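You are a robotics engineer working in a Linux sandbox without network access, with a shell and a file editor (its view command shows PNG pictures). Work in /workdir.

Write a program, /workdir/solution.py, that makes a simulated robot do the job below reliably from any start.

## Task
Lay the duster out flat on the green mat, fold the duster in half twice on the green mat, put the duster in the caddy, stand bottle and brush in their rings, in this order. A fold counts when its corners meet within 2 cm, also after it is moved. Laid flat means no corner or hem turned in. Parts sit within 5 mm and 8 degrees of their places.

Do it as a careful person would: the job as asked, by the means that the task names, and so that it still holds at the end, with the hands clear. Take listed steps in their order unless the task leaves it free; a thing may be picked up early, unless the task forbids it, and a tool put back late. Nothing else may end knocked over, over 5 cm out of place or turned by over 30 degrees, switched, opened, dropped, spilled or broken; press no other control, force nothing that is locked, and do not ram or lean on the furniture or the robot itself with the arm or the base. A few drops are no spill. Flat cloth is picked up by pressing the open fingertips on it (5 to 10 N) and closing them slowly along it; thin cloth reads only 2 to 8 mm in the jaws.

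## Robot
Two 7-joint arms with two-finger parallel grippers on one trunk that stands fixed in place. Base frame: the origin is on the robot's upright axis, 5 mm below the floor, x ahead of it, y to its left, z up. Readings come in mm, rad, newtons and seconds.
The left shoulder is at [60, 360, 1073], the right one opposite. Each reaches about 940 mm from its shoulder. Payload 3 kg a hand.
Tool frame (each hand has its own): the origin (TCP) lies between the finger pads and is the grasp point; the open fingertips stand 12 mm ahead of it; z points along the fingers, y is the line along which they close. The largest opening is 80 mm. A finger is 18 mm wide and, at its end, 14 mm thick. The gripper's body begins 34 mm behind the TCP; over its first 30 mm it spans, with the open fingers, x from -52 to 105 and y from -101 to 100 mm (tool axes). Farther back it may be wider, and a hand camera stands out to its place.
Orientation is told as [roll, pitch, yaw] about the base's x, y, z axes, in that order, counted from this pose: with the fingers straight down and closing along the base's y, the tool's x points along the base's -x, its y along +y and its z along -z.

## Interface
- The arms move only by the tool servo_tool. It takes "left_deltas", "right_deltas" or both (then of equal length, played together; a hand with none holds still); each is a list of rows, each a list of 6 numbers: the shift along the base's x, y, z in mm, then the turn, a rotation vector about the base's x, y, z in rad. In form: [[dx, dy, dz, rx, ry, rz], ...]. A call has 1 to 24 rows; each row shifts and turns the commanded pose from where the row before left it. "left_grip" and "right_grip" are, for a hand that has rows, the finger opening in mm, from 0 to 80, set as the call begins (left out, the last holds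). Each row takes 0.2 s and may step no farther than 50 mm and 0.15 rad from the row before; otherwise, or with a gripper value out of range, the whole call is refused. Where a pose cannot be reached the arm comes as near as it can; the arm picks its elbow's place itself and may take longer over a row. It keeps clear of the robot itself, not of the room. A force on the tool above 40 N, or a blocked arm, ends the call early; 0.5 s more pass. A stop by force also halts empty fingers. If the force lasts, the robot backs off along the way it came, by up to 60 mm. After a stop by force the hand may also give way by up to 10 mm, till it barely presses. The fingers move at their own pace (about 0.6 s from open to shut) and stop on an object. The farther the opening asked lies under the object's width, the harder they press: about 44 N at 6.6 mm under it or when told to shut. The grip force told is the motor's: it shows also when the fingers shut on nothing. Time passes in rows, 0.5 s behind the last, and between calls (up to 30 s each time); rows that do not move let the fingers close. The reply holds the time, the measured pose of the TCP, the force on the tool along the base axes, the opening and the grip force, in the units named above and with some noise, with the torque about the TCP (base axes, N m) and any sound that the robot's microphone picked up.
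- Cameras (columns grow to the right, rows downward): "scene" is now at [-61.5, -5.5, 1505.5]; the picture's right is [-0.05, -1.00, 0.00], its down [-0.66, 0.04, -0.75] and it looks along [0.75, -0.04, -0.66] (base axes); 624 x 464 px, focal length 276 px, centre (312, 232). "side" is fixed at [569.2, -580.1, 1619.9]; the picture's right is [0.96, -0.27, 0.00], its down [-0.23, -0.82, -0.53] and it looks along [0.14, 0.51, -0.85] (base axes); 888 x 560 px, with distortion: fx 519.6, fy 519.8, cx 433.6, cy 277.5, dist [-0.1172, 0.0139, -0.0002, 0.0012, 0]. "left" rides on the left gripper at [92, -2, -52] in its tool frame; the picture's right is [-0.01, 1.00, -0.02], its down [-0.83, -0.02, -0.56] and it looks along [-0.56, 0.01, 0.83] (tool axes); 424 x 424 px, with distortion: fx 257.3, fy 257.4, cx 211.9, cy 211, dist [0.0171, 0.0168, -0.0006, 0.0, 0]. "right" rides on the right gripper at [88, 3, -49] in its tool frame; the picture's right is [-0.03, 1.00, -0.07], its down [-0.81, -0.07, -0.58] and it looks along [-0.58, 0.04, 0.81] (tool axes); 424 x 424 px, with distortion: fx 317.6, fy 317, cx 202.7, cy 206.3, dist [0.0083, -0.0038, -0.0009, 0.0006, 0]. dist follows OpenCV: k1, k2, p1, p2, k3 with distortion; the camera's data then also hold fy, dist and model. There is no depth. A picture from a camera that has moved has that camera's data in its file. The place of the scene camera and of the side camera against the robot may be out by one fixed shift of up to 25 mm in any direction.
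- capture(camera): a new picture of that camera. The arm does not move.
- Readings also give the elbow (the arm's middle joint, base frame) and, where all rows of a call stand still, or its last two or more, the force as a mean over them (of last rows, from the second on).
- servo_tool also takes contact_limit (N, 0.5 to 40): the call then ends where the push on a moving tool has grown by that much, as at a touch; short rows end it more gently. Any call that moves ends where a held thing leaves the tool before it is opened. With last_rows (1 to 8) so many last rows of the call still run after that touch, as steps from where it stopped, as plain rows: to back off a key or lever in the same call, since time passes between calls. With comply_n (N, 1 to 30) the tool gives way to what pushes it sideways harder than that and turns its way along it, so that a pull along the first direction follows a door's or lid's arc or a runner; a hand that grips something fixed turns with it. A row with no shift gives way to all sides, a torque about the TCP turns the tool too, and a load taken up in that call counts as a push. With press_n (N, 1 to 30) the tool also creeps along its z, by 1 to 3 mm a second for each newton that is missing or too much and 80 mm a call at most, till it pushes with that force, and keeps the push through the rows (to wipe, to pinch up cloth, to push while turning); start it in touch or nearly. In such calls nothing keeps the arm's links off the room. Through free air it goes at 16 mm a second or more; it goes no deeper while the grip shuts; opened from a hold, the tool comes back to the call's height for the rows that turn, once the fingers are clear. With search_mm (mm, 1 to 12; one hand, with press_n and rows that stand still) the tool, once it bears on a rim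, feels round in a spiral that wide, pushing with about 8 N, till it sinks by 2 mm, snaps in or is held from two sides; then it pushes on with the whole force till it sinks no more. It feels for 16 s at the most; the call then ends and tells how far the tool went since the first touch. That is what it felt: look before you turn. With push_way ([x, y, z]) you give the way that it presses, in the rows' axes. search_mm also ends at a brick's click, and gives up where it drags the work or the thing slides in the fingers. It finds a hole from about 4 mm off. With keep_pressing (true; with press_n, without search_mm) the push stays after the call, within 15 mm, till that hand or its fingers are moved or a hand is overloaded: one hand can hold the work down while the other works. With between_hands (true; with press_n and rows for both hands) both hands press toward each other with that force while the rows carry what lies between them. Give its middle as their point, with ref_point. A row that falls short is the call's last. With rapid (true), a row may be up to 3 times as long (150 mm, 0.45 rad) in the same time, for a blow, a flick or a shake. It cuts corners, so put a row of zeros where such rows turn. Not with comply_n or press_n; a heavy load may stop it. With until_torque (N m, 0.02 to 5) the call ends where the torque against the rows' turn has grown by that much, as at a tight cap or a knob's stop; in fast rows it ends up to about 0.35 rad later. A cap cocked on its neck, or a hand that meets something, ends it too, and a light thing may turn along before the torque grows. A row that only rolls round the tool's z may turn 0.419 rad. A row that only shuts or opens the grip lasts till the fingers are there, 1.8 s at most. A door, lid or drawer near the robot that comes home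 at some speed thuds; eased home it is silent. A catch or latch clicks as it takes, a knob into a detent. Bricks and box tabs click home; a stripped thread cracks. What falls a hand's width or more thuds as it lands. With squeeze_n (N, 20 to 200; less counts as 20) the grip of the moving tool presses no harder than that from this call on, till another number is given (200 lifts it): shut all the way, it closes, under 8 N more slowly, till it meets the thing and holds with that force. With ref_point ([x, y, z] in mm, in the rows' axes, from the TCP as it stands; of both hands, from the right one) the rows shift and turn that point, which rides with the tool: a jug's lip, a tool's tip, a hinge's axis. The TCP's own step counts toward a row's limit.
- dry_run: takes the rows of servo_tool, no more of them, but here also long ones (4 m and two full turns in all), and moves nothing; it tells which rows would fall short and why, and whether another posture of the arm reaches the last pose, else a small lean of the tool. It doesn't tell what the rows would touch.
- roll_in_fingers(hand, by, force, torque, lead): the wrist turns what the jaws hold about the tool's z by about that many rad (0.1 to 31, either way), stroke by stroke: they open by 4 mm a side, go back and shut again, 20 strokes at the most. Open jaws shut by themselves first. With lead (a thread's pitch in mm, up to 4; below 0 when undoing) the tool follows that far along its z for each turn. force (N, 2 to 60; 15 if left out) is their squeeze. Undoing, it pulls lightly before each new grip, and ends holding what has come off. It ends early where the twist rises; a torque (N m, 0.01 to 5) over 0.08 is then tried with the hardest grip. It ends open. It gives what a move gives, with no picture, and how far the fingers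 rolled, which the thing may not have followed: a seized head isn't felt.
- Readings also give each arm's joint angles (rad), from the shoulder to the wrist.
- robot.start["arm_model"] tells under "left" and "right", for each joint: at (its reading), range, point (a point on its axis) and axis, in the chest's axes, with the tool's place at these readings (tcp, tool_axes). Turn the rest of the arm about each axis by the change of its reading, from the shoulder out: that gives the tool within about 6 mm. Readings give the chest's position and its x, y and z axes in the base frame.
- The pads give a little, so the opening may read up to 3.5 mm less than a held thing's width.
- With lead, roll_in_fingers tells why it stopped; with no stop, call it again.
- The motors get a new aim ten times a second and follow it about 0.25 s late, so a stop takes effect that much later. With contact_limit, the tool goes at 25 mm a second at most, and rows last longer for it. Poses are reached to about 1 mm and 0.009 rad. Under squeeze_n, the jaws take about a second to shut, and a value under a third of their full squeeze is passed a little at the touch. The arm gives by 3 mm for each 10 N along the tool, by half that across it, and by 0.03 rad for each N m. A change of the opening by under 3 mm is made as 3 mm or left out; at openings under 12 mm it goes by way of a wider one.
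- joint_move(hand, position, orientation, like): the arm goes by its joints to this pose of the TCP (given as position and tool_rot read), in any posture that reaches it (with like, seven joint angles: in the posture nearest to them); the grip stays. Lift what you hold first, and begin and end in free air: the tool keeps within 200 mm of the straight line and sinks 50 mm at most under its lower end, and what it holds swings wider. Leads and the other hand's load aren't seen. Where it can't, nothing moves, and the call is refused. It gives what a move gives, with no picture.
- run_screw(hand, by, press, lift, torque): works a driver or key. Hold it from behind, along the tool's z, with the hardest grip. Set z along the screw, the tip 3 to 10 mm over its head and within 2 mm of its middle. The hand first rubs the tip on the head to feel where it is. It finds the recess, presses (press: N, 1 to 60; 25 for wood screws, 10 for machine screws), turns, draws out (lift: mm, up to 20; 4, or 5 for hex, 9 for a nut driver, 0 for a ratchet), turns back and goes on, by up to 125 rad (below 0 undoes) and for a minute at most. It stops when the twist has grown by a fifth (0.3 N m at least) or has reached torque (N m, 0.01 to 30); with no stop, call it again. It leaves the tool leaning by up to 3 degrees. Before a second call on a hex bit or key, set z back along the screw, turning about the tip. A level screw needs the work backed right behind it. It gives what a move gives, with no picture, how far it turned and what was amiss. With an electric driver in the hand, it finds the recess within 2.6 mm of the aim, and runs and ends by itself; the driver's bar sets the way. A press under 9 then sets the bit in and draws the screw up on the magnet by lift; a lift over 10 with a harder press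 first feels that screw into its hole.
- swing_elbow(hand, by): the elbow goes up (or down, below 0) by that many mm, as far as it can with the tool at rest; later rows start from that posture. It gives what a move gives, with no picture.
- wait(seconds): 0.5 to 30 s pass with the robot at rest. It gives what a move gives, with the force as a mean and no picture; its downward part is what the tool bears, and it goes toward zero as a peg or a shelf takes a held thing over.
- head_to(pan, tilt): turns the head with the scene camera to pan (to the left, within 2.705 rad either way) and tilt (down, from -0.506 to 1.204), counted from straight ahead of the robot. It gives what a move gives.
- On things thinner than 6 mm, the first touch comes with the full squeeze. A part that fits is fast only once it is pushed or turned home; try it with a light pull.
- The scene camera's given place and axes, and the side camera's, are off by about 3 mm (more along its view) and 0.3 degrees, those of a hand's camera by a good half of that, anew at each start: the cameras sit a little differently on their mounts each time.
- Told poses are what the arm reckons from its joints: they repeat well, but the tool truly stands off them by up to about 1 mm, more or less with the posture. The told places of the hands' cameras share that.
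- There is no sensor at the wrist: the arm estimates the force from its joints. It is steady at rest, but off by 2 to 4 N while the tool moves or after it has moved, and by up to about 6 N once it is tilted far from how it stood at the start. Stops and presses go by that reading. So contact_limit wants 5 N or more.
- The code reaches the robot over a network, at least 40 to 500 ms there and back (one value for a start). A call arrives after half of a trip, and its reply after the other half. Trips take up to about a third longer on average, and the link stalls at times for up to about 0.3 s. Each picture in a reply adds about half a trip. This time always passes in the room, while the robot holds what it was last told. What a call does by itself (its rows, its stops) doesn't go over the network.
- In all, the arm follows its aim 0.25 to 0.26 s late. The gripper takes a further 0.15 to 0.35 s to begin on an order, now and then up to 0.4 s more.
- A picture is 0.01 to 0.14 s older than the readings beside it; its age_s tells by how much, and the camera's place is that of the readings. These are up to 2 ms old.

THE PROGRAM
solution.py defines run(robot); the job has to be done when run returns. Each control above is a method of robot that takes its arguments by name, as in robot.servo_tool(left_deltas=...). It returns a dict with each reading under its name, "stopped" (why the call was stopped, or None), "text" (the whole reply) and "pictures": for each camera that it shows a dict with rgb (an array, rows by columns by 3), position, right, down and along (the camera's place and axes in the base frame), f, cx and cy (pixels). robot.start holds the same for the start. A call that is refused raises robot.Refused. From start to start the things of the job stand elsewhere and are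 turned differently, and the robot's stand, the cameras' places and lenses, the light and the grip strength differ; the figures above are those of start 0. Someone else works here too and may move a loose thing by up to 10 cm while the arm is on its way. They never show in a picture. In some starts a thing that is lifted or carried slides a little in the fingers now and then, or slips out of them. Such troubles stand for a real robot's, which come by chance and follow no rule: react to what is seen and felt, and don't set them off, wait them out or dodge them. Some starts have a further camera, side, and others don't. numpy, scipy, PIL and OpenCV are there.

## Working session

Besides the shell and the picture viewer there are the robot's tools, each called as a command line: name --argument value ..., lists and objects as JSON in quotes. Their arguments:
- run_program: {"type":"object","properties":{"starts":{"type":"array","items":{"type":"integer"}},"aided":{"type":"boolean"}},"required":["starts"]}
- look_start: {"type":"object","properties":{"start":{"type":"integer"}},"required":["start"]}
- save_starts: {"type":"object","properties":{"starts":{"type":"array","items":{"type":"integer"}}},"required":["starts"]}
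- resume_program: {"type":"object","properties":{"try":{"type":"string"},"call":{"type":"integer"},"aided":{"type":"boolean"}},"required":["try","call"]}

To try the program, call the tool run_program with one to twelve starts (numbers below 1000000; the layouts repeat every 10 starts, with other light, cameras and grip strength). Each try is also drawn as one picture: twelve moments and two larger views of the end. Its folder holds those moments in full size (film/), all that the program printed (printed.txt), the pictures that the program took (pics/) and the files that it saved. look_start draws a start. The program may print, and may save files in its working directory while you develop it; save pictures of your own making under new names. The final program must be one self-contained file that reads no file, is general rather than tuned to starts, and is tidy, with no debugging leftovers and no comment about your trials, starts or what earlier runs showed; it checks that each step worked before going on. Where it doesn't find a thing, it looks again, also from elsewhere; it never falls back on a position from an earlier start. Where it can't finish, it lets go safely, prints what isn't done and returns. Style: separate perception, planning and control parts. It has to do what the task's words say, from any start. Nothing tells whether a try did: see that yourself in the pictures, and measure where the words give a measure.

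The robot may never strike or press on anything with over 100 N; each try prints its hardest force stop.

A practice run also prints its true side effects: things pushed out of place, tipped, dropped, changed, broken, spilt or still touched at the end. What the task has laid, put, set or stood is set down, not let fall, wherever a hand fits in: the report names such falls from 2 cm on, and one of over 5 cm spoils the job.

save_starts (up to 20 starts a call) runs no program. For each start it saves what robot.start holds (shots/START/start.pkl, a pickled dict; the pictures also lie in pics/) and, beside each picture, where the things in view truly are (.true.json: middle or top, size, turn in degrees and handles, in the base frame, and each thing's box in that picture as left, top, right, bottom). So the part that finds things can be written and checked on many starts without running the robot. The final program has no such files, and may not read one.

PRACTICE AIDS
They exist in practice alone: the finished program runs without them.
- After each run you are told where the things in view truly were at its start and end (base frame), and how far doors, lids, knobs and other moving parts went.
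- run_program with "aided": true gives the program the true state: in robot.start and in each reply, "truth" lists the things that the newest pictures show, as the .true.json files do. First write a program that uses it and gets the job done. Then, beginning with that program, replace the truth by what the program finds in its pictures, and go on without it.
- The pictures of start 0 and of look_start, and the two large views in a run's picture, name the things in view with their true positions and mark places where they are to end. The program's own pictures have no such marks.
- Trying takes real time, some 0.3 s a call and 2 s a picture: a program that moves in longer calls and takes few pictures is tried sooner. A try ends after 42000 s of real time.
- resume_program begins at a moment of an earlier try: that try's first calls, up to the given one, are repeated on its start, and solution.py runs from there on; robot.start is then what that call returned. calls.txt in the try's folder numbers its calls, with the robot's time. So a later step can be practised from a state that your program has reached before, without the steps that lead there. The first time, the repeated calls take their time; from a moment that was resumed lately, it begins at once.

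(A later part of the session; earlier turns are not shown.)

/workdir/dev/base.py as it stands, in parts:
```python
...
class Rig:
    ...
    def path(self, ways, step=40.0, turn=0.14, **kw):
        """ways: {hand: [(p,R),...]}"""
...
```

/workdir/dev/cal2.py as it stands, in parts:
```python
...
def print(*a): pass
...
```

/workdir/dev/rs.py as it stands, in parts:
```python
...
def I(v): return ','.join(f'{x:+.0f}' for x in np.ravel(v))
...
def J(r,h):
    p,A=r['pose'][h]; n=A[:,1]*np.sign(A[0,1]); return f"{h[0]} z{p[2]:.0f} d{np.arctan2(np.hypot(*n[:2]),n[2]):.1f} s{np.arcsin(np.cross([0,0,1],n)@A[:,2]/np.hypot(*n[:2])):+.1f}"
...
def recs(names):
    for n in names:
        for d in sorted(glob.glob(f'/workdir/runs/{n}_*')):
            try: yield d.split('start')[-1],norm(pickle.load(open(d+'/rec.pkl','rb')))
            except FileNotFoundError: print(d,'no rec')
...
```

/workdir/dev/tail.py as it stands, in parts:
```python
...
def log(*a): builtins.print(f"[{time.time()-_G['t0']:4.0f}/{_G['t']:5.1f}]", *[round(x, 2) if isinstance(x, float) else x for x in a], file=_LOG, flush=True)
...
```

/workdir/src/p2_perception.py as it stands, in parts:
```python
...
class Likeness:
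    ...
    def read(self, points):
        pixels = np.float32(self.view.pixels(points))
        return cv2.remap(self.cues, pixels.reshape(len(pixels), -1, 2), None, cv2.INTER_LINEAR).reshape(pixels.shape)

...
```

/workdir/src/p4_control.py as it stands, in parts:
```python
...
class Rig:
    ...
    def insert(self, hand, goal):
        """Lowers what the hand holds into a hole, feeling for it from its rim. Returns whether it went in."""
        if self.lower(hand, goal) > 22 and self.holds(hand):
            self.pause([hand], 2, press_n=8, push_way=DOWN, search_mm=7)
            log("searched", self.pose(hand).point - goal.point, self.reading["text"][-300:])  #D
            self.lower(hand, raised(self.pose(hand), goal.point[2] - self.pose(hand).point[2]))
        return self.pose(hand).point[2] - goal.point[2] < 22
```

View /workdir/runs/051_start145/film.png

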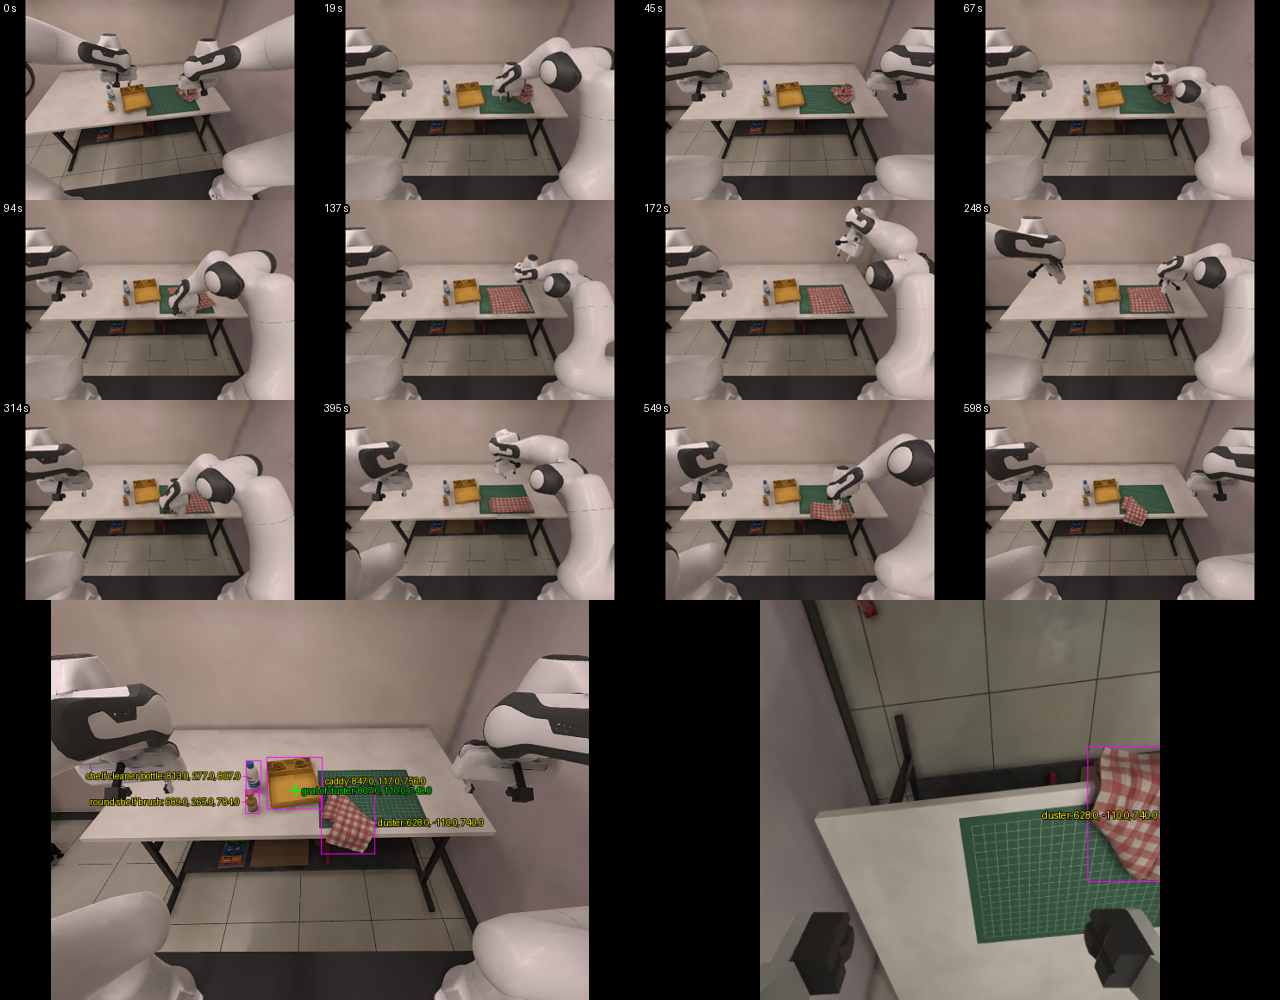

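```bash
cd /workdir; awk '{print}' runs/051_start145/calls.txt | sed -n 160,185p | cut -c1-260; cat src/p2_perception.py
```

```text
160 381.7 s servo_tool
161 383.3 s servo_tool
162 385.3 s servo_tool
163 390.4 s servo_tool
164 395.0 s servo_tool
165 395.3 s capture
166 397.8 s servo_tool
167 399.2 s servo_tool
168 400.9 s servo_tool
169 402.3 s servo_tool
170 406.7 s servo_tool
171 408.2 s servo_tool
172 413.0 s servo_tool
173 413.3 s capture
174 419.0 s servo_tool
175 420.5 s servo_tool
176 424.2 s servo_tool
177 425.6 s servo_tool
178 429.5 s servo_tool
179 430.9 s servo_tool
180 435.7 s servo_tool
181 436.0 s capture
182 440.9 s servo_tool
183 442.3 s servo_tool
184 446.1 s servo_tool
185 447.5 s servo_tool
# ----------------------------------------------------------------------------------------------------------------
# Perception
# ----------------------------------------------------------------------------------------------------------------

def table_white(rgb):
    """The colour that the pale table top has in this picture."""
    pixels = cv2.blur(np.float32(rgb), (5, 5)).reshape(-1, 3)
    pixels = pixels[pixels.max(axis=1) <= max(248, pixels.max(axis=1).min())]
    paleness = pixels.min(axis=1)
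    return np.median(pixels[paleness >= np.percentile(paleness, 75)], axis=0) + 4


def colours(rgb, white):
    """Redness, yellowness and light, as log ratios against the table top."""
    red, green, blue = np.log((rgb + 4) / white).transpose(2, 0, 1)
    return red - green, green - blue, (red + green) / 2


class View:
    """A picture with its camera. Blockers are point clouds whose hulls hide the scene."""

    def __init__(self, picture, frame, white, blockers=()):
        self.picture, self.white = picture, white
        self.eye = frame.from_base(picture["position"])
        self.axes = frame.axes.T @ np.c_[picture["right"], picture["down"], picture["along"]]
        self.rgb = cv2.GaussianBlur(np.float32(picture["rgb"]), (0, 0), 0.6)
        self.free = np.ones(self.rgb.shape[:2], np.uint8)
        for points in blockers:
            cv2.fillConvexPoly(self.free, cv2.convexHull(np.int32(self.pixels(points))), 0)

    def pixels(self, points):
        picture = self.picture
        local = (points - self.eye) @ self.axes
        depth = np.maximum(local[..., 2], 1.0)
        x, y = local[..., 0] / depth, local[..., 1] / depth
        k1, k2, p1, p2, k3 = picture.get("dist", np.zeros(5))
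        r2 = np.minimum(x * x + y * y, 3.0)
        scale = 1 + r2 * (k1 + r2 * (k2 + r2 * k3))
        column = x * scale + 2 * p1 * x * y + p2 * (r2 + 2 * x * x)
        row = y * scale + 2 * p2 * x * y + p1 * (r2 + 2 * y * y)
        return np.stack([picture["f"] * column + picture["cx"],
                         picture.get("fy", picture["f"]) * row + picture["cy"]], axis=-1).clip(-5000, 5000)


class Chart:
    """A view redrawn on a level plane. Rows run along x."""

    def __init__(self, view, centre, half, height, cell=1.0):
        self.view, self.height, self.cell = view, height, cell
        self.corner = np.asarray(centre, float)[:2] - half
        xs, ys = (np.arange(0, 2 * h, cell) for h in np.broadcast_to(half, 2))
        self.grid = self.corner + np.stack(np.meshgrid(xs, ys, indexing="ij"), axis=-1)
        pixels = np.float32(view.pixels(np.dstack([self.grid, np.full(self.grid.shape[:2], height)])))
        self.seen = cv2.remap(view.free, pixels, None, cv2.INTER_NEAREST) > 0
        rgb = cv2.remap(view.rgb, pixels, None, cv2.INTER_LINEAR, borderMode=cv2.BORDER_REPLICATE)
        self.rgb = rgb  #D
        self.redness, self.yellowness, self.light = colours(rgb, view.white)

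    def mask(self, colour):
        red, yellow = self.redness, self.yellowness
        return self.seen & {
            "green": (red < -0.16) & (yellow > 0.3 * red - 0.03),
            "yellow": (yellow > 0.36) & (yellow > 1.8 * red) & (red > -0.16),
            "red": (red > 0.2) & (yellow < 0.55 * red + 0.05),
            "blue": (red < -0.25) & (yellow < -0.15),
            "wood": (red > 0.05) & (yellow > 0.03) & (red + yellow > 0.2) & (yellow < 0.8),
        }[colour]

    def morph(self, mask, operation, radius):
        size = 2 * max(1, round(radius / self.cell)) + 1
        disc = cv2.getStructuringElement(cv2.MORPH_ELLIPSE, (size, size))
        return cv2.morphologyEx(np.uint8(mask), operation, disc) > 0

    def outlines(self, mask, least_area):
        """Outer borders of the mask's patches, the largest first."""
        contours = cv2.findContours(np.uint8(mask), cv2.RETR_EXTERNAL, cv2.CHAIN_APPROX_NONE)[0]
        borders = [self.corner + self.cell * contour[:, 0, ::-1] for contour in contours]
        return sorted((border for border in borders if area(border) >= least_area), key=area, reverse=True)

    def inside(self, polygon):
        cells = np.int32(np.round((polygon - self.corner) / self.cell))[:, ::-1]
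        return cv2.fillPoly(np.zeros(self.seen.shape, np.uint8), [np.ascontiguousarray(cells)], 1) > 0

    def sample(self, layer, points):
        return map_coordinates(np.float32(layer), np.moveaxis((points - self.corner) / self.cell, -1, 0), order=1)

    def in_sight(self, points):
        """Which of the points lie clear of the picture's border and of the fingers."""
        return self.sample(self.morph(np.pad(self.seen[1:-1, 1:-1], 1), cv2.MORPH_ERODE, 3), points) > 0.5

    def scale(self, height):
        """How much larger than life the chart draws what lies at that height."""
        return (self.view.eye[2] - self.height) / (self.view.eye[2] - height)

    def drawn(self, points, height):
        """Where the chart draws points that lie at that height."""
        return self.view.eye[:2] + (points - self.view.eye[:2]) * self.scale(height)


def area(polygon):
    return cv2.contourArea(np.float32(polygon))


def bounding_box(points):
    """The tightest rectangle: its place, turned by 45 degrees at most, and its half sizes."""
    (x, y), _, degrees = cv2.minAreaRect(np.float32(points))
    yaw = wrap(np.radians(degrees), np.pi / 2)
    return Place(np.array([x, y]), yaw), np.ptp(spin(points, -yaw), axis=0) / 2


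def rectangle(place, half):
    return place.centre + spin(np.array([[-1, 1], [1, 1], [1, -1], [-1, -1]]) * half, place.yaw)


def spot_patch(view, colour, centre, half, height, least_area):
    """The middle of the largest patch of that colour, or None."""
    chart = Chart(view, centre, half, height, cell=3.0)
    borders = chart.outlines(chart.morph(chart.mask(colour), cv2.MORPH_CLOSE, 6), least_area)
    return bounding_box(borders[0])[0].centre if borders else None


def mat_height(views, centre):
    """The height at which two views draw the mat alike."""
    def mismatch(height, layer, cell):
        first, second = (Chart(view, centre, 240.0, height, cell) for view in views)
        mat = first.morph(first.mask("green") | second.mask("green"), cv2.MORPH_DILATE, 4)
        shared = mat & first.seen & second.seen
        if shared.sum() < 200:
            return np.inf
        difference = (getattr(first, layer) - getattr(second, layer))[shared]
        return np.abs(difference - np.median(difference)).mean()

    rough = min(np.arange(-120.0, 121.0, 6.0), key=lambda height: mismatch(height, "redness", 4.0))
    return min(rough + np.arange(-8.0, 8.1, 0.5), key=lambda height: mismatch(height, "light", 2.0))


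def find_mat(views, centre, height):
    """The mat's place and half sizes, or None."""
    charts = [Chart(view, centre, 340.0, height) for view in views]
    green = np.any([chart.mask("green") for chart in charts], axis=0)
    green = charts[0].morph(charts[0].morph(green, cv2.MORPH_CLOSE, 3), cv2.MORPH_OPEN, 3)
    borders = charts[0].outlines(green, 50000)
    return bounding_box(borders[0]) if borders else None


def find_table_edge(view, mat_half):
    """The x of the table's near edge, which runs along the mat's, or None."""
    chart = Chart(view, (-mat_half[0] - 66, 0), np.array([60.0, mat_half[1]]), 0.0, cell=0.5)
    steps = sum(np.abs(layer[4:] - layer[:-4]) for layer in (chart.light, chart.redness, chart.yellowness))
    profile = np.median(steps * (chart.seen[4:] & chart.seen[:-4]), axis=1)
    profile -= np.median(profile)
    if profile.max() < 0.02:
        return None
    row = np.flatnonzero(profile > 0.6 * profile.max())[-1]
    rows = np.arange(max(0, row - 8), row + 1)
    return np.average(chart.grid[rows + 2, 0, 0], weights=profile[rows].clip(0) ** 2)


def find_ring(chart, near):
    """The bright circular rim close to that point, and how clearly it shows."""
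    spokes = towards(np.linspace(0, 2 * np.pi, 40, endpoint=False)).T
    radii = np.arange(20.0, 38.1, 0.5)
    for reach, step in ((10.0, 1.0), (1.0, 0.25)):
        centres = near + box_points(*[np.arange(-reach, reach + 0.01, step)] * 2, [0])[:, :2]
        light = chart.sample(chart.light, centres[:, None, None] + radii[:, None, None] * spokes)
        ridge = (2 * light[:, 7:-7] - light[:, :-14] - light[:, 14:]).clip(-0.4, 0.4).mean(axis=2)
        best, size = np.unravel_index(ridge.argmax(), ridge.shape)
        near = centres[best]
    return Ring(near, radii[size + 7]), ridge.max()


def fit_caddy(view, near):
    """The place of the caddy's rim, with the yaw along its long side, or None."""
    chart = Chart(view, near, 300.0, CADDY_RIM)
    borders = chart.outlines(chart.morph(chart.mask("yellow"), cv2.MORPH_CLOSE, 2), 25000)
    if not borders:
        return None
    border = borders[0][chart.in_sight(borders[0])][::2]
    core = chart.outlines(chart.morph(chart.inside(borders[0]), cv2.MORPH_OPEN, 30), 20000)
    if not core or len(border) < 150:
        return None

    def misfit(guess):
        points, eye = (spin(p - guess[:2], -guess[2]) for p in (border, view.eye[:2]))
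        rim = np.array([-CADDY_HALF, CADDY_HALF])
        foot = eye + (rim - CADDY_TAPER * np.sign(rim) - eye) * chart.scale(0.0)
        return np.maximum(np.minimum(rim, foot)[0] - points, points - np.maximum(rim, foot)[1]).max(axis=1)

    box = bounding_box(core[0])[0]
    fit = min((least_squares(misfit, [*box.centre, box.yaw + quarter], loss="cauchy", f_scale=2.0,
                             x_scale=[1, 1, 0.01]) for quarter in (0, np.pi / 2)), key=lambda f: f.cost)
    return Place(fit.x[:2], fit.x[2]) if np.mean(np.abs(fit.fun) < 4) > 0.6 else None


def find_caddy(view, near, known=None):
    """The caddy with its bay and its rings, the wider ring first, or None. Its yaw points from bay to rings."""
    place = fit_caddy(view, near)
    if place is None:
        return None
    if known:
        return moved_caddy(known, place.centre - known.centre, wrap(place.yaw - known.yaw, np.pi))
    centre, yaw = place
    tops = Chart(view, centre, 200.0, RING_HEIGHT, cell=0.7)
    ends = {end: [find_ring(tops, centre + spin(RING_OFFSET * (1, side), end)) for side in (-1, 1)]
            for end in (yaw, yaw + np.pi)}
    yaw = max(ends, key=lambda end: sum(clarity for _, clarity in ends[end]))
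    rings = sorted((ring for ring, _ in ends[yaw]), key=lambda ring: -ring.radius)
    return Caddy(centre, yaw, centre - BAY_OFFSET * towards(yaw), rings)


def moved_caddy(caddy, shift, angle):
    centre, yaw = caddy.centre + shift, caddy.yaw + angle
    rings = [Ring(centre + spin(ring.centre - caddy.centre, angle), ring.radius) for ring in caddy.rings]
    return Caddy(centre, yaw, centre - BAY_OFFSET * towards(yaw), rings)


def caddy_shadow(chart, caddy, margin):
    """The cells in which the chart draws the caddy."""
    corners = np.vstack([chart.drawn(rectangle(caddy, CADDY_HALF + margin), z) for z in (0.0, RING_HEIGHT)])
    return chart.inside(cv2.convexHull(np.float32(corners))[:, 0])


def caddy_strayed(view, caddy):
    """Whether the view shows some of the caddy beside its known place."""
    chart = Chart(view, caddy.centre, 280.0, CADDY_RIM / 2, cell=2.0)
    stray = chart.mask("yellow") & ~caddy_shadow(chart, caddy, 10) & (chart.light > -1.6)
    return bool(chart.outlines(chart.morph(stray, cv2.MORPH_OPEN, 4), 1200))


def find_part(view, part, near, reach, caddy=None):
    """Where the part stands on the table within reach of that point and outside the given caddy, or None."""
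    heights = np.linspace(*part.coloured[0], 24) - 0.01
    radii = girth(part, heights) / 2
    chart = Chart(view, near, reach + 70.0, heights.mean(), cell=0.7)

    def misfit(centre, points):
        return (cdist(points, chart.drawn(centre, heights[:, None])) - radii * chart.scale(heights)).min(axis=1)

    chart.seen &= misfit(near, chart.grid.reshape(-1, 2)).reshape(chart.seen.shape) < reach
    if caddy is not None:
        chart.seen &= ~caddy_shadow(chart, caddy, 3)
    fits = []
    for border in chart.outlines(chart.morph(chart.mask(part.colour), cv2.MORPH_OPEN, 3), 1.6 * radii.max() ** 2)[:6]:
        points = border[chart.in_sight(border)]
        if len(points) >= 50 and area(border) < 6000:
            fit = least_squares(misfit, border.mean(axis=0), loss="cauchy", args=(points,))
            fits.append((np.mean(np.abs(fit.fun) < 1.8), tuple(fit.x)))
    log("part", part.name, [(round(s, 2), np.array(c)) for s, c in fits])  #D
    return np.array(max(fits)[1]) if fits and max(fits)[0] > 0.6 else None


def part_tint(view, part, spot):
    """The colour of the standing part's head, as yellowness + i redness."""
    chart = Chart(view, spot, 8.0, part.head)
    return complex(np.median(chart.yellowness), np.median(chart.redness))


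class Likeness:
    """Tells how well a view bears out that a part of that tint has its head at a point and lies along an axis."""

    def __init__(self, view, part, tint):
        redness, yellowness, light = map(np.float32, colours(view.rgb, view.white))
        change = np.log((cv2.blur(yellowness, (3, 3)) + 1j * cv2.blur(redness, (3, 3)) + 1e-6) / tint) - 0.08
        alike = np.exp(-((change.real / 0.3) ** 2 + (change.imag / 0.18) ** 2) / (1 if part.streaked else 4))
        grain = cv2.GaussianBlur(np.abs(light - cv2.medianBlur(light, 5)) * (redness > -0.12), (0, 0), 2.5)
        streaks = (grain / (0.025 + 1.5 * np.median(grain)) - 1).clip(-1, 1)
        self.view = view
        self.cues = np.float32(np.dstack([(3 * alike - 1).clip(-1, 1), streaks]) * view.free[..., None])
        rim = resampled(part.profile, 5.0)
        (heights, radii), (rises, flares) = ((rim[1:] + rim[:-1]) / 2).T, np.diff(rim, axis=0).T
        spokes = towards((np.arange(12) + 0.5) * np.pi / 6).T
        self.skin = np.array([[at(r * spoke, h) for spoke in spokes] for h, r in zip(heights - part.head, radii)])
        self.normals = np.array([[unit(at(dh * spoke, -dr)) for spoke in spokes] for dh, dr in zip(rises, flares)])
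        self.areas = 5.0 * radii * np.pi / 6
        self.coloured, self.streaked, self.top = (sum((low <= heights) & (heights <= high + 1) for low, high in spans)
                                                  for spans in (part.coloured, part.streaked, part.coloured[:1]))

    def read(self, points):
        pixels = np.float32(self.view.pixels(points))
        return cv2.remap(self.cues, pixels.reshape(len(pixels), -1, 2), None, cv2.INTER_LINEAR).reshape(pixels.shape)

    def __call__(self, heads, axes):
        """For each head and axis: the area that agrees less that which does not, the same of the top, and its area."""
        sight = unit(self.view.eye - heads)
        aside = unit(np.cross(axes, sight))
        frames = np.stack([np.cross(aside, axes), aside, axes], axis=1)[:, None]
        skin, normals = heads[:, None, None] + self.skin @ frames, self.normals @ frames
        shown = np.einsum("nijk,nk->nij", normals, sight).clip(0) * self.areas[:, None]
        tinted, streaks = np.einsum("nijc,nij->cni", self.read(skin), shown)
        beside = self.read((skin + 6 * normals)[:, :, [2, 9]])[..., 0].clip(0).sum(axis=2)
        shown = shown.sum(axis=2)
        agreed = np.where(self.coloured, tinted, 0.7 * self.streaked * streaks - 0.25 * (tinted + shown)) - 15 * beside
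        sunk = (-3 - skin[..., 2].min(axis=(1, 2))).clip(0)
        return agreed.sum(axis=1) - 25 * sunk, agreed @ self.top - 25 * sunk, shown @ self.top


def find_stance(views, part, tint, near, reach, certainty):
    """How the part stands or lies within reach of that point, or None if the views agree by less than certainty."""
    if len(views) < 2:
        return None
    judges, dice = [Likeness(view, part, tint) for view in views], np.random.default_rng(0)
    steps = np.arange(-reach, reach, 7.0)
    grid = (at(near) + box_points(steps, steps, np.arange(12.0, 190.0, 7.0))).reshape(len(steps), -1, 3)
    tinted = np.array([judge.read(grid)[..., 0] for judge in judges])
    heads = grid[(tinted.sum(axis=0) > 1.2) & (tinted.min(axis=0) > -0.1)]
    if not len(heads):
        return None
    heads, axes = dice.choice(heads, (16, 500)), unit(dice.normal(size=(16, 500, 3)) + 0.4 * UP)
    for spread in 0.8 ** np.arange(14):
        verdicts = [[judge(*tries) for tries in zip(heads, axes)] for judge in judges]
        agreed, top_agreed, top_area = np.sum(verdicts, axis=0).swapaxes(0, 1)
        leaders = np.argsort(-agreed.max(axis=1))[:3 + int(13 * spread)]
        best = leaders, agreed[leaders].argmax(axis=1)
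        head, axis, share = heads[best][0], axes[best][0], (top_agreed / top_area)[best][0]
        jitter = spread * dice.normal(size=(2, len(leaders), 80, 3)) * np.linspace(0, 1, 80)[:, None] ** 0.3
        heads, axes = heads[best][:, None] + 8 * jitter[0], unit(axes[best][:, None] + 0.25 * jitter[1])
    log("stance", part.name, head, axis, round(share, 2))  #D
    return Stance(head - part.head * axis, head, axis) if share > certainty else None


def stands_free(stance, caddy):
    """Whether the part stands upright on the table, outside the caddy."""
    outside = (np.abs(spin(stance.foot[:2] - caddy.centre, -caddy.yaw)) > CADDY_HALF).any()
    return outside and stance.axis[2] > 0.95 and stance.foot[2] < 16


def duster_mask(chart, table):
    """The red checks, and the pale ones between them. Beyond the table, deeper reds belong to other things."""
    red, on_table = chart.mask("red"), chart.grid[..., 0] > table.edge + 5
    if (red & on_table).any():
        depth = chart.redness - chart.light
        foreign = depth > np.percentile(depth[red & on_table], 92) + 0.2
        red &= on_table | ~chart.morph(foreign, cv2.MORPH_DILATE, 2)
    red = chart.morph(red, cv2.MORPH_OPEN, 2) & (chart.grid[..., 0] > table.edge - 60)
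    on_mat = (np.abs(chart.grid - chart.drawn(np.zeros(2), 0.0)) < table.mat_half * chart.scale(0.0) - 7).all(axis=2)
    pale = on_mat & chart.seen & ~chart.mask("green") & ~chart.morph(chart.mask("yellow"), cv2.MORPH_DILATE, 4)
    pale = chart.morph(pale, cv2.MORPH_OPEN, 3) & chart.morph(red, cv2.MORPH_DILATE, 24)
    return chart.morph(red | pale, cv2.MORPH_CLOSE, 15)


def find_duster(views, table, near, half, height):
    """The outline on which all the views agree, a point to each mm, or None."""
    charts = [Chart(view, near, half, height) for view in views]
    masks = [duster_mask(chart, table) for chart in charts]
    agreed = np.all([mask | ~chart.seen for mask, chart in zip(masks, charts)], axis=0) & np.any(masks, axis=0)
    borders = charts[0].outlines(agreed, 6000)
    show(charts, borders[:1])  #D
    return resampled(np.vstack([borders[0][::3], borders[0][:1]]), 1.0) if borders else None


def find_corner(view, table, near, outward, height):
    """The duster's corner that lies close to that point and faces outward, or None."""
    chart = Chart(view, near, 80.0, height, cell=0.5)
    cloth = duster_mask(chart, table) & chart.seen & (length(chart.grid - near) < 45)
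    if not cloth.any():
        return None
    points = chart.grid[cloth]
    reach = points @ unit(outward)
    corner = points[reach > reach.max() - 2].mean(axis=0) + 2 * unit(outward)
    show([chart], [corner + box_points(np.arange(-3, 4), np.arange(-3, 4), [0])[:, :2] / 2], "c")  #D
    return corner if length(corner - near) < 42 and chart.in_sight(corner[None])[0] else None


def middle(outline):
    moments = cv2.moments(np.float32(outline))
    return np.array([moments["m10"], moments["m01"]]) / moments["m00"]


def near_hem(outline, y):
    """The outline's least x around that y."""
    aside = np.abs(outline[:, 1] - y)
    return outline[aside < aside.min() + 14, 0].min()


def side_hem(outline, x, side):
    """The y of the outline's left (side 1) or right (side -1) border around that x."""
    return -side * near_hem(outline[:, ::-1] * (-side, 1), x)


def find_tips(outline, arm=22):
    """The pointed places of an outline."""
    before, after = (np.roll(outline, shift, axis=0) - outline for shift in (arm, -arm))
    angles = np.arccos(((before * after).sum(axis=1) / (length(before) * length(after))).clip(-1, 1))
    sharpest = np.min([np.roll(angles, shift) for shift in range(-arm, arm + 1)], axis=0)
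    tips = [Tip(outline[k], unit(before[k] + after[k]), angles[k])
            for k in np.flatnonzero((angles == sharpest) & (angles < 2.8))]
    return [tip for tip in tips
            if cv2.pointPolygonTest(np.float32(outline), tuple(tip.point + 6 * tip.inward), False) > 0]


def four_tips(outline):
    """The corners of the largest quadrilateral in the outline: near left, far left, far right, near right.

    A duster that lies askew is taken to be turned anticlockwise.
    """
    hull = cv2.convexHull(np.float32(outline[::2]))[:, 0].astype(float)
    spans = hull - hull[:, None]
    areas = np.einsum("ijx,ikx->ijk", spin(spans, np.pi / 2), spans)
    first, third = np.unravel_index(np.ptp(areas, axis=2).argmax(), areas.shape[:2])
    points = hull[[first, areas[first, third].argmax(), third, areas[first, third].argmin()]]
    return min((np.roll(points, k, axis=0) for k in range(4)), key=lambda corners: abs(square_yaw(corners) - 0.4))


def square_yaw(corners):
    sides = np.roll(corners, -1, axis=0) - corners
    return heading(sum(spin(side, k * np.pi / 2) for k, side in enumerate(sides)))


class Quad:
    """Four straight sides fitted to an outline that is turned by about yaw.

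    Before that turn, the corners run near left, far left, far right, near right.
    """

    def __init__(self, outline, yaw=0.0):
        self.outline = outline
        self.corners = spin(rectangle(*bounding_box(spin(outline, -yaw))), yaw)
        for _ in range(2):
            lines = [self.fit_side(start, end) for start, end in zip(self.corners, np.roll(self.corners, -1, axis=0))]
            self.corners = np.array([crossing(lines[k - 1], lines[k]) for k in range(4)])
        self.sides = length(np.roll(self.corners, -1, axis=0) - self.corners)
        self.centre, self.yaw = self.corners.mean(axis=0), square_yaw(self.corners)
        self.bluntness = cdist(self.corners, outline).min(axis=1)
        self.raggedness = np.abs([off_line(outline, line) for line in lines]).min(axis=0).max()

    def fit_side(self, start, end):
        line = start, unit(end - start)
        share = (self.outline - start) @ line[1] / max(length(end - start), 1.0)
        close = (np.abs(share - 0.5) < 0.4) & (np.abs(off_line(self.outline, line)) < 45)
        return fit_line(self.outline[close]) if close.sum() > 20 else line


def lies_flat(quad, table, slack):
    """Whether the outline is the whole square, but for that share. A pale corner does not show beside the mat."""
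    unseen = length((np.abs(quad.corners) - table.mat_half + 7).clip(0))
    diagonals = length(quad.corners[:2] - quad.corners[2:])
    return (min(quad.sides.min() / DUSTER_SIDE, area(quad.outline) / DUSTER_SIDE ** 2) > 1 - slack
            and np.ptp(diagonals) < 28 and (quad.bluntness < (unseen + 7).clip(14, 24)).all() and quad.raggedness < 17)
```

```bash
cd /workdir; cat dev/reg1.py; cat > dev/dec1.py <<'E'
import sys; sys.path.insert(0,'/workdir/dev')
from rs import *
T=[]
for s,r in recs([a for a in sys.argv[1:] if a[0]!='-']):
    if 'fold1' not in r: continue
    for k,(h,n,f) in enumerate((('right',0,1),('left',3,2))):
        S0,M,R,F=(r[x] for x in ('scoop1','miss1','release1','fold1'))
        def loc(q):
            p,A=q['pose'][h]; d=(q['C'][n]-p); nn=A[:,1]*np.sign(A[0,1]); w=np.cross([0,1,0],nn); return np.array([d@w, abs(d[1]), d@nn])
        p=R['pose'][h][0]; pm=M['pose'][h][0]
        meas=pm[0]+122+M['misses'][k][0]-M['C'][f,0]
        row=[*loc(S0),*loc(M),*loc(R),meas,R['C'][f,0]-M['C'][f,0],F['C'][f,0]-R['C'][f,0],p[0]-R['C'][f,0],F['C'][n,0]-p[0],*(F['C'][n]-F['C'][f])]
        T.append(row)
        if '-q' not in sys.argv: print(s,J(R,h),'sc',I(row[:3]),'m',I(row[3:6]),'rel',I(row[6:9]),'err',I(row[9]),'drag',I(row[10:12]),'p-f',I(row[12]),'t-x',I(row[13]),'gap',I(row[14:]))
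print(np.mean(T,0)); print(np.std(T,0))
E
python dev/dec1.py 050 051
```

```text
import sys; sys.argv=['x']+sys.argv[1:]; __name__='x'; exec(open('/workdir/dev/rs.py').read())
R=list(recs(sys.argv[1:])); rows=[]
for s,r in R:
    if 'fold1' not in r or abs(r['fold1']['C'][0,1]-r['fold1']['C'][1,1])>100: continue
    for k,(h,n,f) in enumerate((('right',0,1),('left',3,2))):
        p,A=r['release1']['pose'][h]; C=r['fold1']['C']; C0=r['miss1']['C']; p0=r['miss1']['pose'][h][0]; nn=A[:,1]*np.sign(A[0,1])
        dip=np.arctan2(np.hypot(*nn[:2]),nn[2]); skew=np.arcsin(np.cross([0,0,1],nn)@A[:,2]/np.hypot(*nn[:2])); m=r['miss1']['misses'][k]
        rows.append([int(s),k,dip,skew,p[2],r['miss1']['hems'][k],m[0],p0[0]+62+m[0]-C0[f,0],C[f,0]-C0[f,0],*(C0[n]-p0),C[n,0]-p[0],C[n,0]-C[f,0],C[n,2]-C[f,2],C0[f,0]-p[0]])
D=np.array(rows); print('start hand dip skew z hem miss seeerr farmove held(xyz) t-x gap gapz far-tcp')
for d in D[np.lexsort((D[:,6],D[:,3].round(1),D[:,1]))]: print(*[f'{x:.1f}' if i in(2,3) else f'{x:.0f}' for i,x in enumerate(d)])
np.save('/workdir/tmp/f1.npy',D)
130 r z28 d1.9 s-0.2 sc -14,+29,-7 m -13,+30,-6 rel -14,+31,-0 err +6 drag +7,+2 p-f -21 t-x +23 gap +1,-13,+10
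130 l z27 d1.5 s+0.0 sc -14,+15,+4 m -15,+15,+5 rel -15,+15,+4 err +3 drag +0,+0 p-f -29 t-x +31 gap +2,-11,+12
131 r z28 d1.9 s-0.2 sc -13,+19,-0 m -13,+19,-0 rel -15,+20,+0 err +6 drag +2,+0 p-f -15 t-x +24 gap +9,-2,+9
131 l z28 d1.9 s+0.0 sc -5,+34,+1 m -4,+34,+3 rel -4,+33,+2 err +2 drag +6,-1 p-f -20 t-x +19 gap +1,+3,+8
132 r z28 d1.9 s-0.2 sc -10,+17,-0 m -11,+18,-1 rel -12,+17,+0 err +6 drag +3,+1 p-f -19 t-x +21 gap +2,+1,+12
132 l z28 d1.5 s+0.0 sc -5,+31,-0 m -3,+32,+2 rel -5,+31,+1 err +3 drag +4,+0 p-f -28 t-x +27 gap -1,-0,+10
133 r z28 d1.9 s+0.2 sc -19,+24,-7 m -16,+23,-7 rel -17,+25,+0 err +1 drag +0,+1 p-f -22 t-x +25 gap +2,-7,+9
133 l z46 d1.3 s-0.2 sc -13,+27,+1 m -13,+26,+2 rel -14,+26,+3 err +5 drag +0,+0 p-f -40 t-x +39 gap -1,-4,+9
134 r z28 d1.9 s-0.2 sc -9,+14,-0 m -10,+13,-0 rel -10,+14,+1 err +6 drag +1,+0 p-f -14 t-x +21 gap +7,+9,+12
134 l z27 d1.3 s-0.0 sc -10,+34,+0 m -7,+35,+1 rel -7,+35,+2 err +2 drag +6,-9 p-f -34 t-x +26 gap +1,+4,+8
135 r z28 d1.9 s+0.2 sc -9,+27,-8 m -8,+27,-6 rel -9,+28,-5 err +4 drag +11,+1 p-f -23 t-x +23 gap -1,-7,+11
135 l z28 d1.3 s+0.0 sc -8,+24,-6 m -8,+25,-7 rel -8,+26,-2 err +3 drag +6,-2 p-f -32 t-x +34 gap +4,-7,+15
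136 r z28 d1.9 s-0.2 sc -12,+30,-2 m -10,+29,-2 rel -9,+29,+2 err +4 drag +8,+1 p-f -22 t-x +21 gap -2,-15,+2
136 l z29 d1.5 s+0.0 sc -7,+19,-0 m -9,+18,-0 rel -9,+17,-1 err +3 drag +2,+0 p-f -26 t-x +30 gap +4,-13,+11
137 r z29 d1.9 s-0.2 sc -15,+19,+0 m -16,+19,-1 rel -16,+19,+0 err +4 drag +0,+0 p-f -18 t-x +25 gap +8,-2,+12
137 l z27 d1.7 s+0.0 sc -11,+30,+0 m -10,+31,+1 rel -11,+30,+3 err +2 drag +1,+0 p-f -23 t-x +27 gap +4,-0,+10
138 r z28 d1.9 s-0.2 sc -13,+27,-5 m -12,+29,-4 rel -12,+29,+2 err +4 drag +10,+0 p-f -24 t-x +24 gap +0,-9,+9
138 l z29 d1.7 s+0.0 sc -7,+26,+0 m -5,+25,+1 rel -7,+25,+2 err +4 drag +5,+0 p-f -22 t-x +24 gap +2,-9,+11
139 r z28 d1.9 s-0.2 sc -15,+24,+3 m -15,+26,-2 rel -16,+26,+4 err +2 drag +3,+2 p-f -24 t-x +28 gap +2,-6,+8
139 l z28 d1.3 s+0.0 sc +0,+16,-1 m +2,+17,-1 rel +1,+16,-1 err +5 drag +0,-11 p-f -36 t-x +31 gap +5,-13,+18
140 r z28 d1.9 s+0.4 sc -8,+23,-0 m -6,+24,+0 rel -7,+24,+0 err +3 drag +6,-1 p-f -16 t-x +22 gap +6,-8,+6
140 l z28 d1.5 s+0.0 sc -10,+27,+0 m -8,+27,+1 rel -9,+27,+4 err +5 drag +6,+0 p-f -30 t-x +30 gap +1,-1,+8
141 r z28 d1.9 s-0.2 sc -14,+21,-1 m -15,+21,-2 rel -15,+22,+1 err +8 drag -0,+0 p-f -9 t-x +28 gap +19,-8,+9
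141 l z28 d1.9 s+0.0 sc -8,+30,-0 m -6,+31,+1 rel -7,+29,+2 err +7 drag +0,+1 p-f -10 t-x +21 gap +10,-2,+8
142 r z27 d1.9 s-0.2 sc -10,+22,-3 m -12,+22,-3 rel -12,+22,+2 err +6 drag +3,+3 p-f -18 t-x +22 gap +1,-4,+11
142 l z27 d1.5 s-0.0 sc -13,+27,-0 m -10,+26,+1 rel -11,+26,+4 err +3 drag +1,+0 p-f -26 t-x +31 gap +5,-8,+12
143 r z34 d1.8 s+0.2 sc -16,+28,-7 m -16,+28,-5 rel -16,+29,-4 err +6 drag +1,+0 p-f -23 t-x +24 gap +1,-10,+7
143 l z51 d1.3 s-0.2 sc -9,+21,+4 m -9,+20,+4 rel -10,+20,+4 err +0 drag +0,+0 p-f -52 t-x +41 gap -10,-12,+12
144 r z28 d1.9 s-0.2 sc -2,+25,-8 m -3,+23,-7 rel -2,+25,-1 err +6 drag +10,+1 p-f -21 t-x +13 gap -9,-8,+22
144 l z28 d1.3 s-0.0 sc -13,+22,+4 m -13,+21,+4 rel -12,+21,+5 err +6 drag +1,-9 p-f -27 t-x +25 gap +8,-13,+10
145 r z28 d1.9 s+0.2 sc -17,+23,-10 m -14,+25,-8 rel -15,+27,-4 err +3 drag +2,+1 p-f -18 t-x +23 gap +4,-8,+18
145 l z28 d1.3 s-0.0 sc -18,+24,-0 m -17,+24,-0 rel -17,+22,+4 err +7 drag +3,-12 p-f -30 t-x +33 gap +15,-13,+8
146 r z28 d1.9 s-0.2 sc -13,+22,-4 m -13,+23,-4 rel -14,+24,+1 err +9 drag +12,-0 p-f -21 t-x +27 gap +6,-4,+15
146 l z28 d1.5 s-0.0 sc -16,+27,-0 m -16,+27,-1 rel -18,+27,+0 err +4 drag -0,+0 p-f -26 t-x +29 gap +3,-7,+10
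147 r z28 d1.9 s-0.2 sc -14,+28,-7 m -10,+27,-7 rel -10,+29,-0 err +5 drag +9,+0 p-f -24 t-x +23 gap -1,-14,+12
147 l z28 d1.7 s+0.0 sc -16,+22,+2 m -17,+22,+2 rel -17,+22,+2 err +1 drag +0,+0 p-f -27 t-x +27 gap +0,-10,+10
148 r z29 d1.9 s-0.2 sc -12,+29,-9 m -10,+28,-5 rel -10,+30,-1 err +5 drag +11,+0 p-f -24 t-x +21 gap -3,-15,+12
148 l z28 d1.7 s-0.0 sc -12,+21,+5 m -12,+21,+5 rel -13,+21,+4 err +2 drag +0,-1 p-f -22 t-x +28 gap +7,-13,+10
149 r z28 d1.9 s-0.2 sc -17,+20,+0 m -17,+22,-0 rel -18,+22,+3 err +3 drag +0,+1 p-f -20 t-x +27 gap +6,-11,+5
149 l z29 d1.3 s-0.0 sc -19,+20,+4 m -21,+17,+4 rel -21,+18,+4 err +9 drag +6,-8 p-f -34 t-x +40 gap +14,-12,+8
[-11.7  24.1  -1.4 -11.1  24.3  -1.  -11.6  24.5   1.3   4.3   3.7  -1.  -24.2  26.4   3.2  -7.   10.5]
[4.4 4.9 3.9 4.7 5.  3.6 4.6 5.1 2.4 2.  3.7 3.5 7.9 5.6 5.5 5.7 3.5]
```

```bash
cd /workdir; cat src/p1_geometry.py; cat dev/ed.py dev/x7.py dev/x9.py
```

```text
"""Spread a duster on the mat, fold it twice, stow it in the caddy and stand bottle and brush in their rings.

Lengths are in mm and angles in rad. Once the table has been surveyed, everything is reckoned in the work
frame: origin in the middle of the mat, x away from the table's near edge, y to the left, z up.
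"""
from collections import namedtuple
from contextlib import suppress
from functools import partial
from itertools import cycle, product

import cv2
import numpy as np
from scipy.ndimage import map_coordinates
from scipy.optimize import least_squares
from scipy.spatial.distance import cdist
from scipy.spatial.transform import Rotation

HANDS = ("left", "right")
SIDE = {"left": 1.0, "right": -1.0}
AHEAD, LEFT, UP = np.eye(3)
FINGERS_DOWN = np.diag([-1.0, 1.0, -1.0])
FINGERTIP = 12.0
WIDE_OPEN = 80.0

USUAL_TABLE_HEIGHT = 750.0
DUSTER_SIDE = 319.0
LAYER = 4.0
CADDY_HALF = np.array([144.5, 105.0])
CADDY_TAPER = 2.5
CADDY_RIM = 35.0
CADDY_FLOOR = 4.0
BAY_OFFSET = 40.0
RING_HEIGHT = 40.0
RING_OFFSET = np.array([103.0, 50.0])

Pose = namedtuple("Pose", "point axes")
Place = namedtuple("Place", "centre yaw")
Ring = namedtuple("Ring", "centre radius")
Caddy = namedtuple("Caddy", "centre yaw bay rings")
Table = namedtuple("Table", "edge mat_half")
Box = namedtuple("Box", "centre yaw half rounding top")
Tip = namedtuple("Tip", "point inward angle")
Plan = namedtuple("Plan", "hand poses postures score")
Pair = namedtuple("Pair", "plans score")
Rescue = namedtuple("Rescue", "plan height score")
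Stance = namedtuple("Stance", "foot head axis")
# A round part: its profile as (height, radius), the spans of height that have its colour (the top first) or are
# finely streaked, the height of its head, the other heights at which it can be gripped, and how the hand may roll.
Part = namedtuple("Part", "name colour profile coloured streaked head grips rolls")

BOTTLE = Part("bottle", "blue",
              ((0, 0), (0, 24.5), (98, 24.5), (108, 20), (116, 11), (119, 11), (120, 12.3), (142, 13.5), (142, 0)),
              ((120, 142), (27, 47)), (), 132.0, (82.0, 58.0, 34.0), (0.0,))
BRUSH = Part("brush", "wood",
             ((0, 0), (0, 20), (30, 21), (46, 21), (54, 11), (68, 11), (78, 16.5), (89, 16), (95, 9), (96, 0)),
             ((30, 95),), ((1, 29),), 82.0, (38.0, 14.0), (0.0, -0.3, 0.3))
PARTS = (BOTTLE, BRUSH)


class Failure(Exception):
    """The job cannot be finished."""


class Setback(Failure):
    """A step did not go as planned, and may be tried again."""


# ----------------------------------------------------------------------------------------------------------------
# Geometry
# ----------------------------------------------------------------------------------------------------------------

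def length(vector):
    return np.linalg.norm(vector, axis=-1)


def distance(points, others):
    return cdist(points, others).min()


def unit(vector):
    return vector / np.maximum(length(vector), 1e-9)[..., None]


def at(point, height=0.0):
    return np.array([point[0], point[1], height], float)


def heading(vector):
    return np.arctan2(vector[1], vector[0])


def towards(angle):
    return np.array([np.cos(angle), np.sin(angle)])


def wrap(angle, period=2 * np.pi):
    return (angle + period / 2) % period - period / 2


def spin(points, angle):
    """Turns points of the plane about its origin."""
    return np.asarray(points, float) @ np.array([towards(angle), towards(angle + np.pi / 2)])


def turn(axis, angle):
    return Rotation.from_rotvec(angle * unit(axis)).as_matrix()


def upright(yaw):
    """Fingers down and closing across the heading yaw, with the camera behind them."""
    return turn(UP, yaw) @ FINGERS_DOWN


def level_jaws(yaw, dip, skew, flip):
    """Jaws around a sheet that leaves them along the heading yaw, sloping down by dip.

    The fingers point skew to the left of that in the sheet's plane; flip (1 or -1) puts the camera left or right.
    """
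    return turn(UP, yaw) @ turn(LEFT, dip) @ turn(UP, skew) @ np.c_[flip * LEFT, flip * UP, AHEAD]


def shifted(pose, shift):
    return Pose(pose.point + shift, pose.axes)


def raised(pose, height):
    return shifted(pose, height * UP)


def box_points(xs, ys, zs):
    return np.array(np.meshgrid(xs, ys, zs), float).reshape(3, -1).T


def resampled(line, spacing):
    """Evenly spaced points along a line of straight pieces."""
    run = np.r_[0, np.cumsum(length(np.diff(line, axis=0)))]
    return np.stack([np.interp(np.arange(0, run[-1], spacing), run, part) for part in np.transpose(line)], axis=1)


def fit_line(points):
    """A point on the line through the points, and its direction."""
    dx, dy, x, y = cv2.fitLine(np.float32(points), cv2.DIST_HUBER, 0, 0.01, 0.01).ravel()
    return np.array([x, y], float), np.array([dx, dy], float)


def crossing(first, second):
    along = np.linalg.lstsq(np.c_[first[1], -second[1]], second[0] - first[0], rcond=None)[0][0]
    return first[0] + along * first[1]


def off_line(points, line):
    return (points - line[0]) @ spin(line[1], np.pi / 2)


def girth(part, height):
    """How wide the part is at that height."""
    return 2 * np.interp(height, *np.transpose(part.profile))


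class Frame:
    """A frame that is shifted against the robot's base and turned about the vertical."""

    def __init__(self, origin, yaw):
        self.origin, self.yaw, self.axes = np.asarray(origin, float), yaw, turn(UP, yaw)

    def from_base(self, point):
        return (np.asarray(point, float) - self.origin) @ self.axes

    def to_base(self, point):
        return self.origin + self.axes @ point
import re
def sub(f,a,b,n=1):
    p='/workdir/'+({'1':'src/p1_geometry.py','2':'src/p2_perception.py','3':'src/p3_planning.py','4':'src/p4_control.py','5':'src/p5_job.py'}.get(str(f),f))
    s=open(p).read(); assert s.count(a)>=1 and (n==0 or s.count(a)==n),(s.count(a),a); open(p,'w').write(s.replace(a,b))
def put(f,name,text,after=None):
    """replace def `name` (or insert after def `after`)"""
    p='/workdir/'+{'1':'src/p1_geometry.py','2':'src/p2_perception.py','3':'src/p3_planning.py','4':'src/p4_control.py','5':'src/p5_job.py'}[str(f)]
    L=open(p).read().rstrip().split('\n'); key=after or name
    hits=[i for i,l in enumerate(L) if re.match(rf'\s{{0,4}}(def|class) {key}\b',l)]; assert len(hits)==1,(key,hits)
    i=hits[0]; ind=len(L[i])-len(L[i].lstrip()); j=i+1
    while j<len(L) and (not L[j].strip() or len(L[j])-len(L[j].lstrip())>ind): j+=1
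    k=j
    while not L[k-1].strip(): k-=1
    new=text.strip('\n').split('\n')
    if after: L[k:k]=['']*(1 if ind else 2)+new
    elif text.strip(): L[i:k]=new
    else: L[i:j]=[] if j==len(L) or len(L[j])-len(L[j].lstrip())==ind else ['']
    open(p,'w').write('\n'.join(L).rstrip()+'\n')
# watch the far corners through the first arc
_move = Rig.move
def _watch(self, paths, **o):
    if o.get("step") == 18 and len(paths) == 2:
        step = variant(18, 6)
        for k in range(5):
            _move(self, {h: [p[k]] for h, p in paths.items()}, step=step); self.robot.capture(camera="scene"); C = own(); far = C[np.argsort(C[:, 2])[:2]]; far = far[np.argsort(far[:, 1])]
            log("ARC", k, round(self.pose("right").point[0]), far[:, [0, 2]].round().tolist())
    else: _move(self, paths, **o)
Rig.move = _watch
def _stop(self): raise Failure("enough")
Job.fold_twice = _stop
PEEK = True
def peek(job, hands):
    if hands == ["left"]: job.rig.look("left")
def hook_task(job, left): return left == 2
```

```bash
cd /workdir; cat > dev/dec2.py <<'E'
import sys,re; sys.path.insert(0,'/workdir/dev')
from rs import *
T=[]
for run in [a for a in sys.argv[1:] if a[0]!='-']:
  for s,r in recs([run]):
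    if 'scoop1' not in r: continue
    L=open(f'/workdir/runs/{run}_start{s}/log.txt').read().split('\n')
    i=max(k for k,l in enumerate(L) if '] hems' in l); C=np.array(eval(re.search(r'\[\[.*\]\]',L[i-1]).group()),float)
    C=C[[int((C[:,:2]@d).argmax()) for d in ((-1,-1),(1,-1),(1,1),(-1,1))]]; e=r['scoop1']['edge']
    tb=[l for l in L if '] table' in l][-1].split('table')[1]
    for k,(h,n,f) in enumerate((('right',0,1),('left',3,2))):
        q=r['scoop1']; p,A=q['pose'][h]; d=(q['C'][n]-p); nn=A[:,1]*np.sign(A[0,1]); w=np.cross([0,1,0],nn)
        row=[e-C[n,0],C[n,2],np.hypot(e-C[n,0],min(0,C[n,2]-2)),r['miss1']['hems'][k],-d@w,abs(C[n,1]-p[1]),abs(d[1]),C[f,0]-e,q['C'][f,0]-C[f,0]]
        T.append(row)
        if '-q' not in sys.argv: print(s,J(q,h),'over',I(row[:3]),'hem',I(row[3]),'depth',I(row[4]),'aside',I(row[5:7]),'far',I(row[7:]),f'edge {e:.0f}',tb if k==0 else '')
T=np.array(T); print(np.mean(T,0)); print(np.std(T,0)); print(np.corrcoef(T.T)[4].round(2)*10)
E
python dev/dec2.py 050 051
```

```text
Traceback (most recent call last):
  File "/workdir/dev/dec2.py", line 8, in <module>
    i=max(k for k,l in enumerate(L) if '] hems' in l); C=np.array(eval(re.search(r'\[\[.*\]\]',L[i-1]).group()),float)
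                                                                       ^^^^^^^^^^^^^^^^^^^^^^^^^^^^^^^^^^^^^
AttributeError: 'NoneType' object has no attribute 'group'
```

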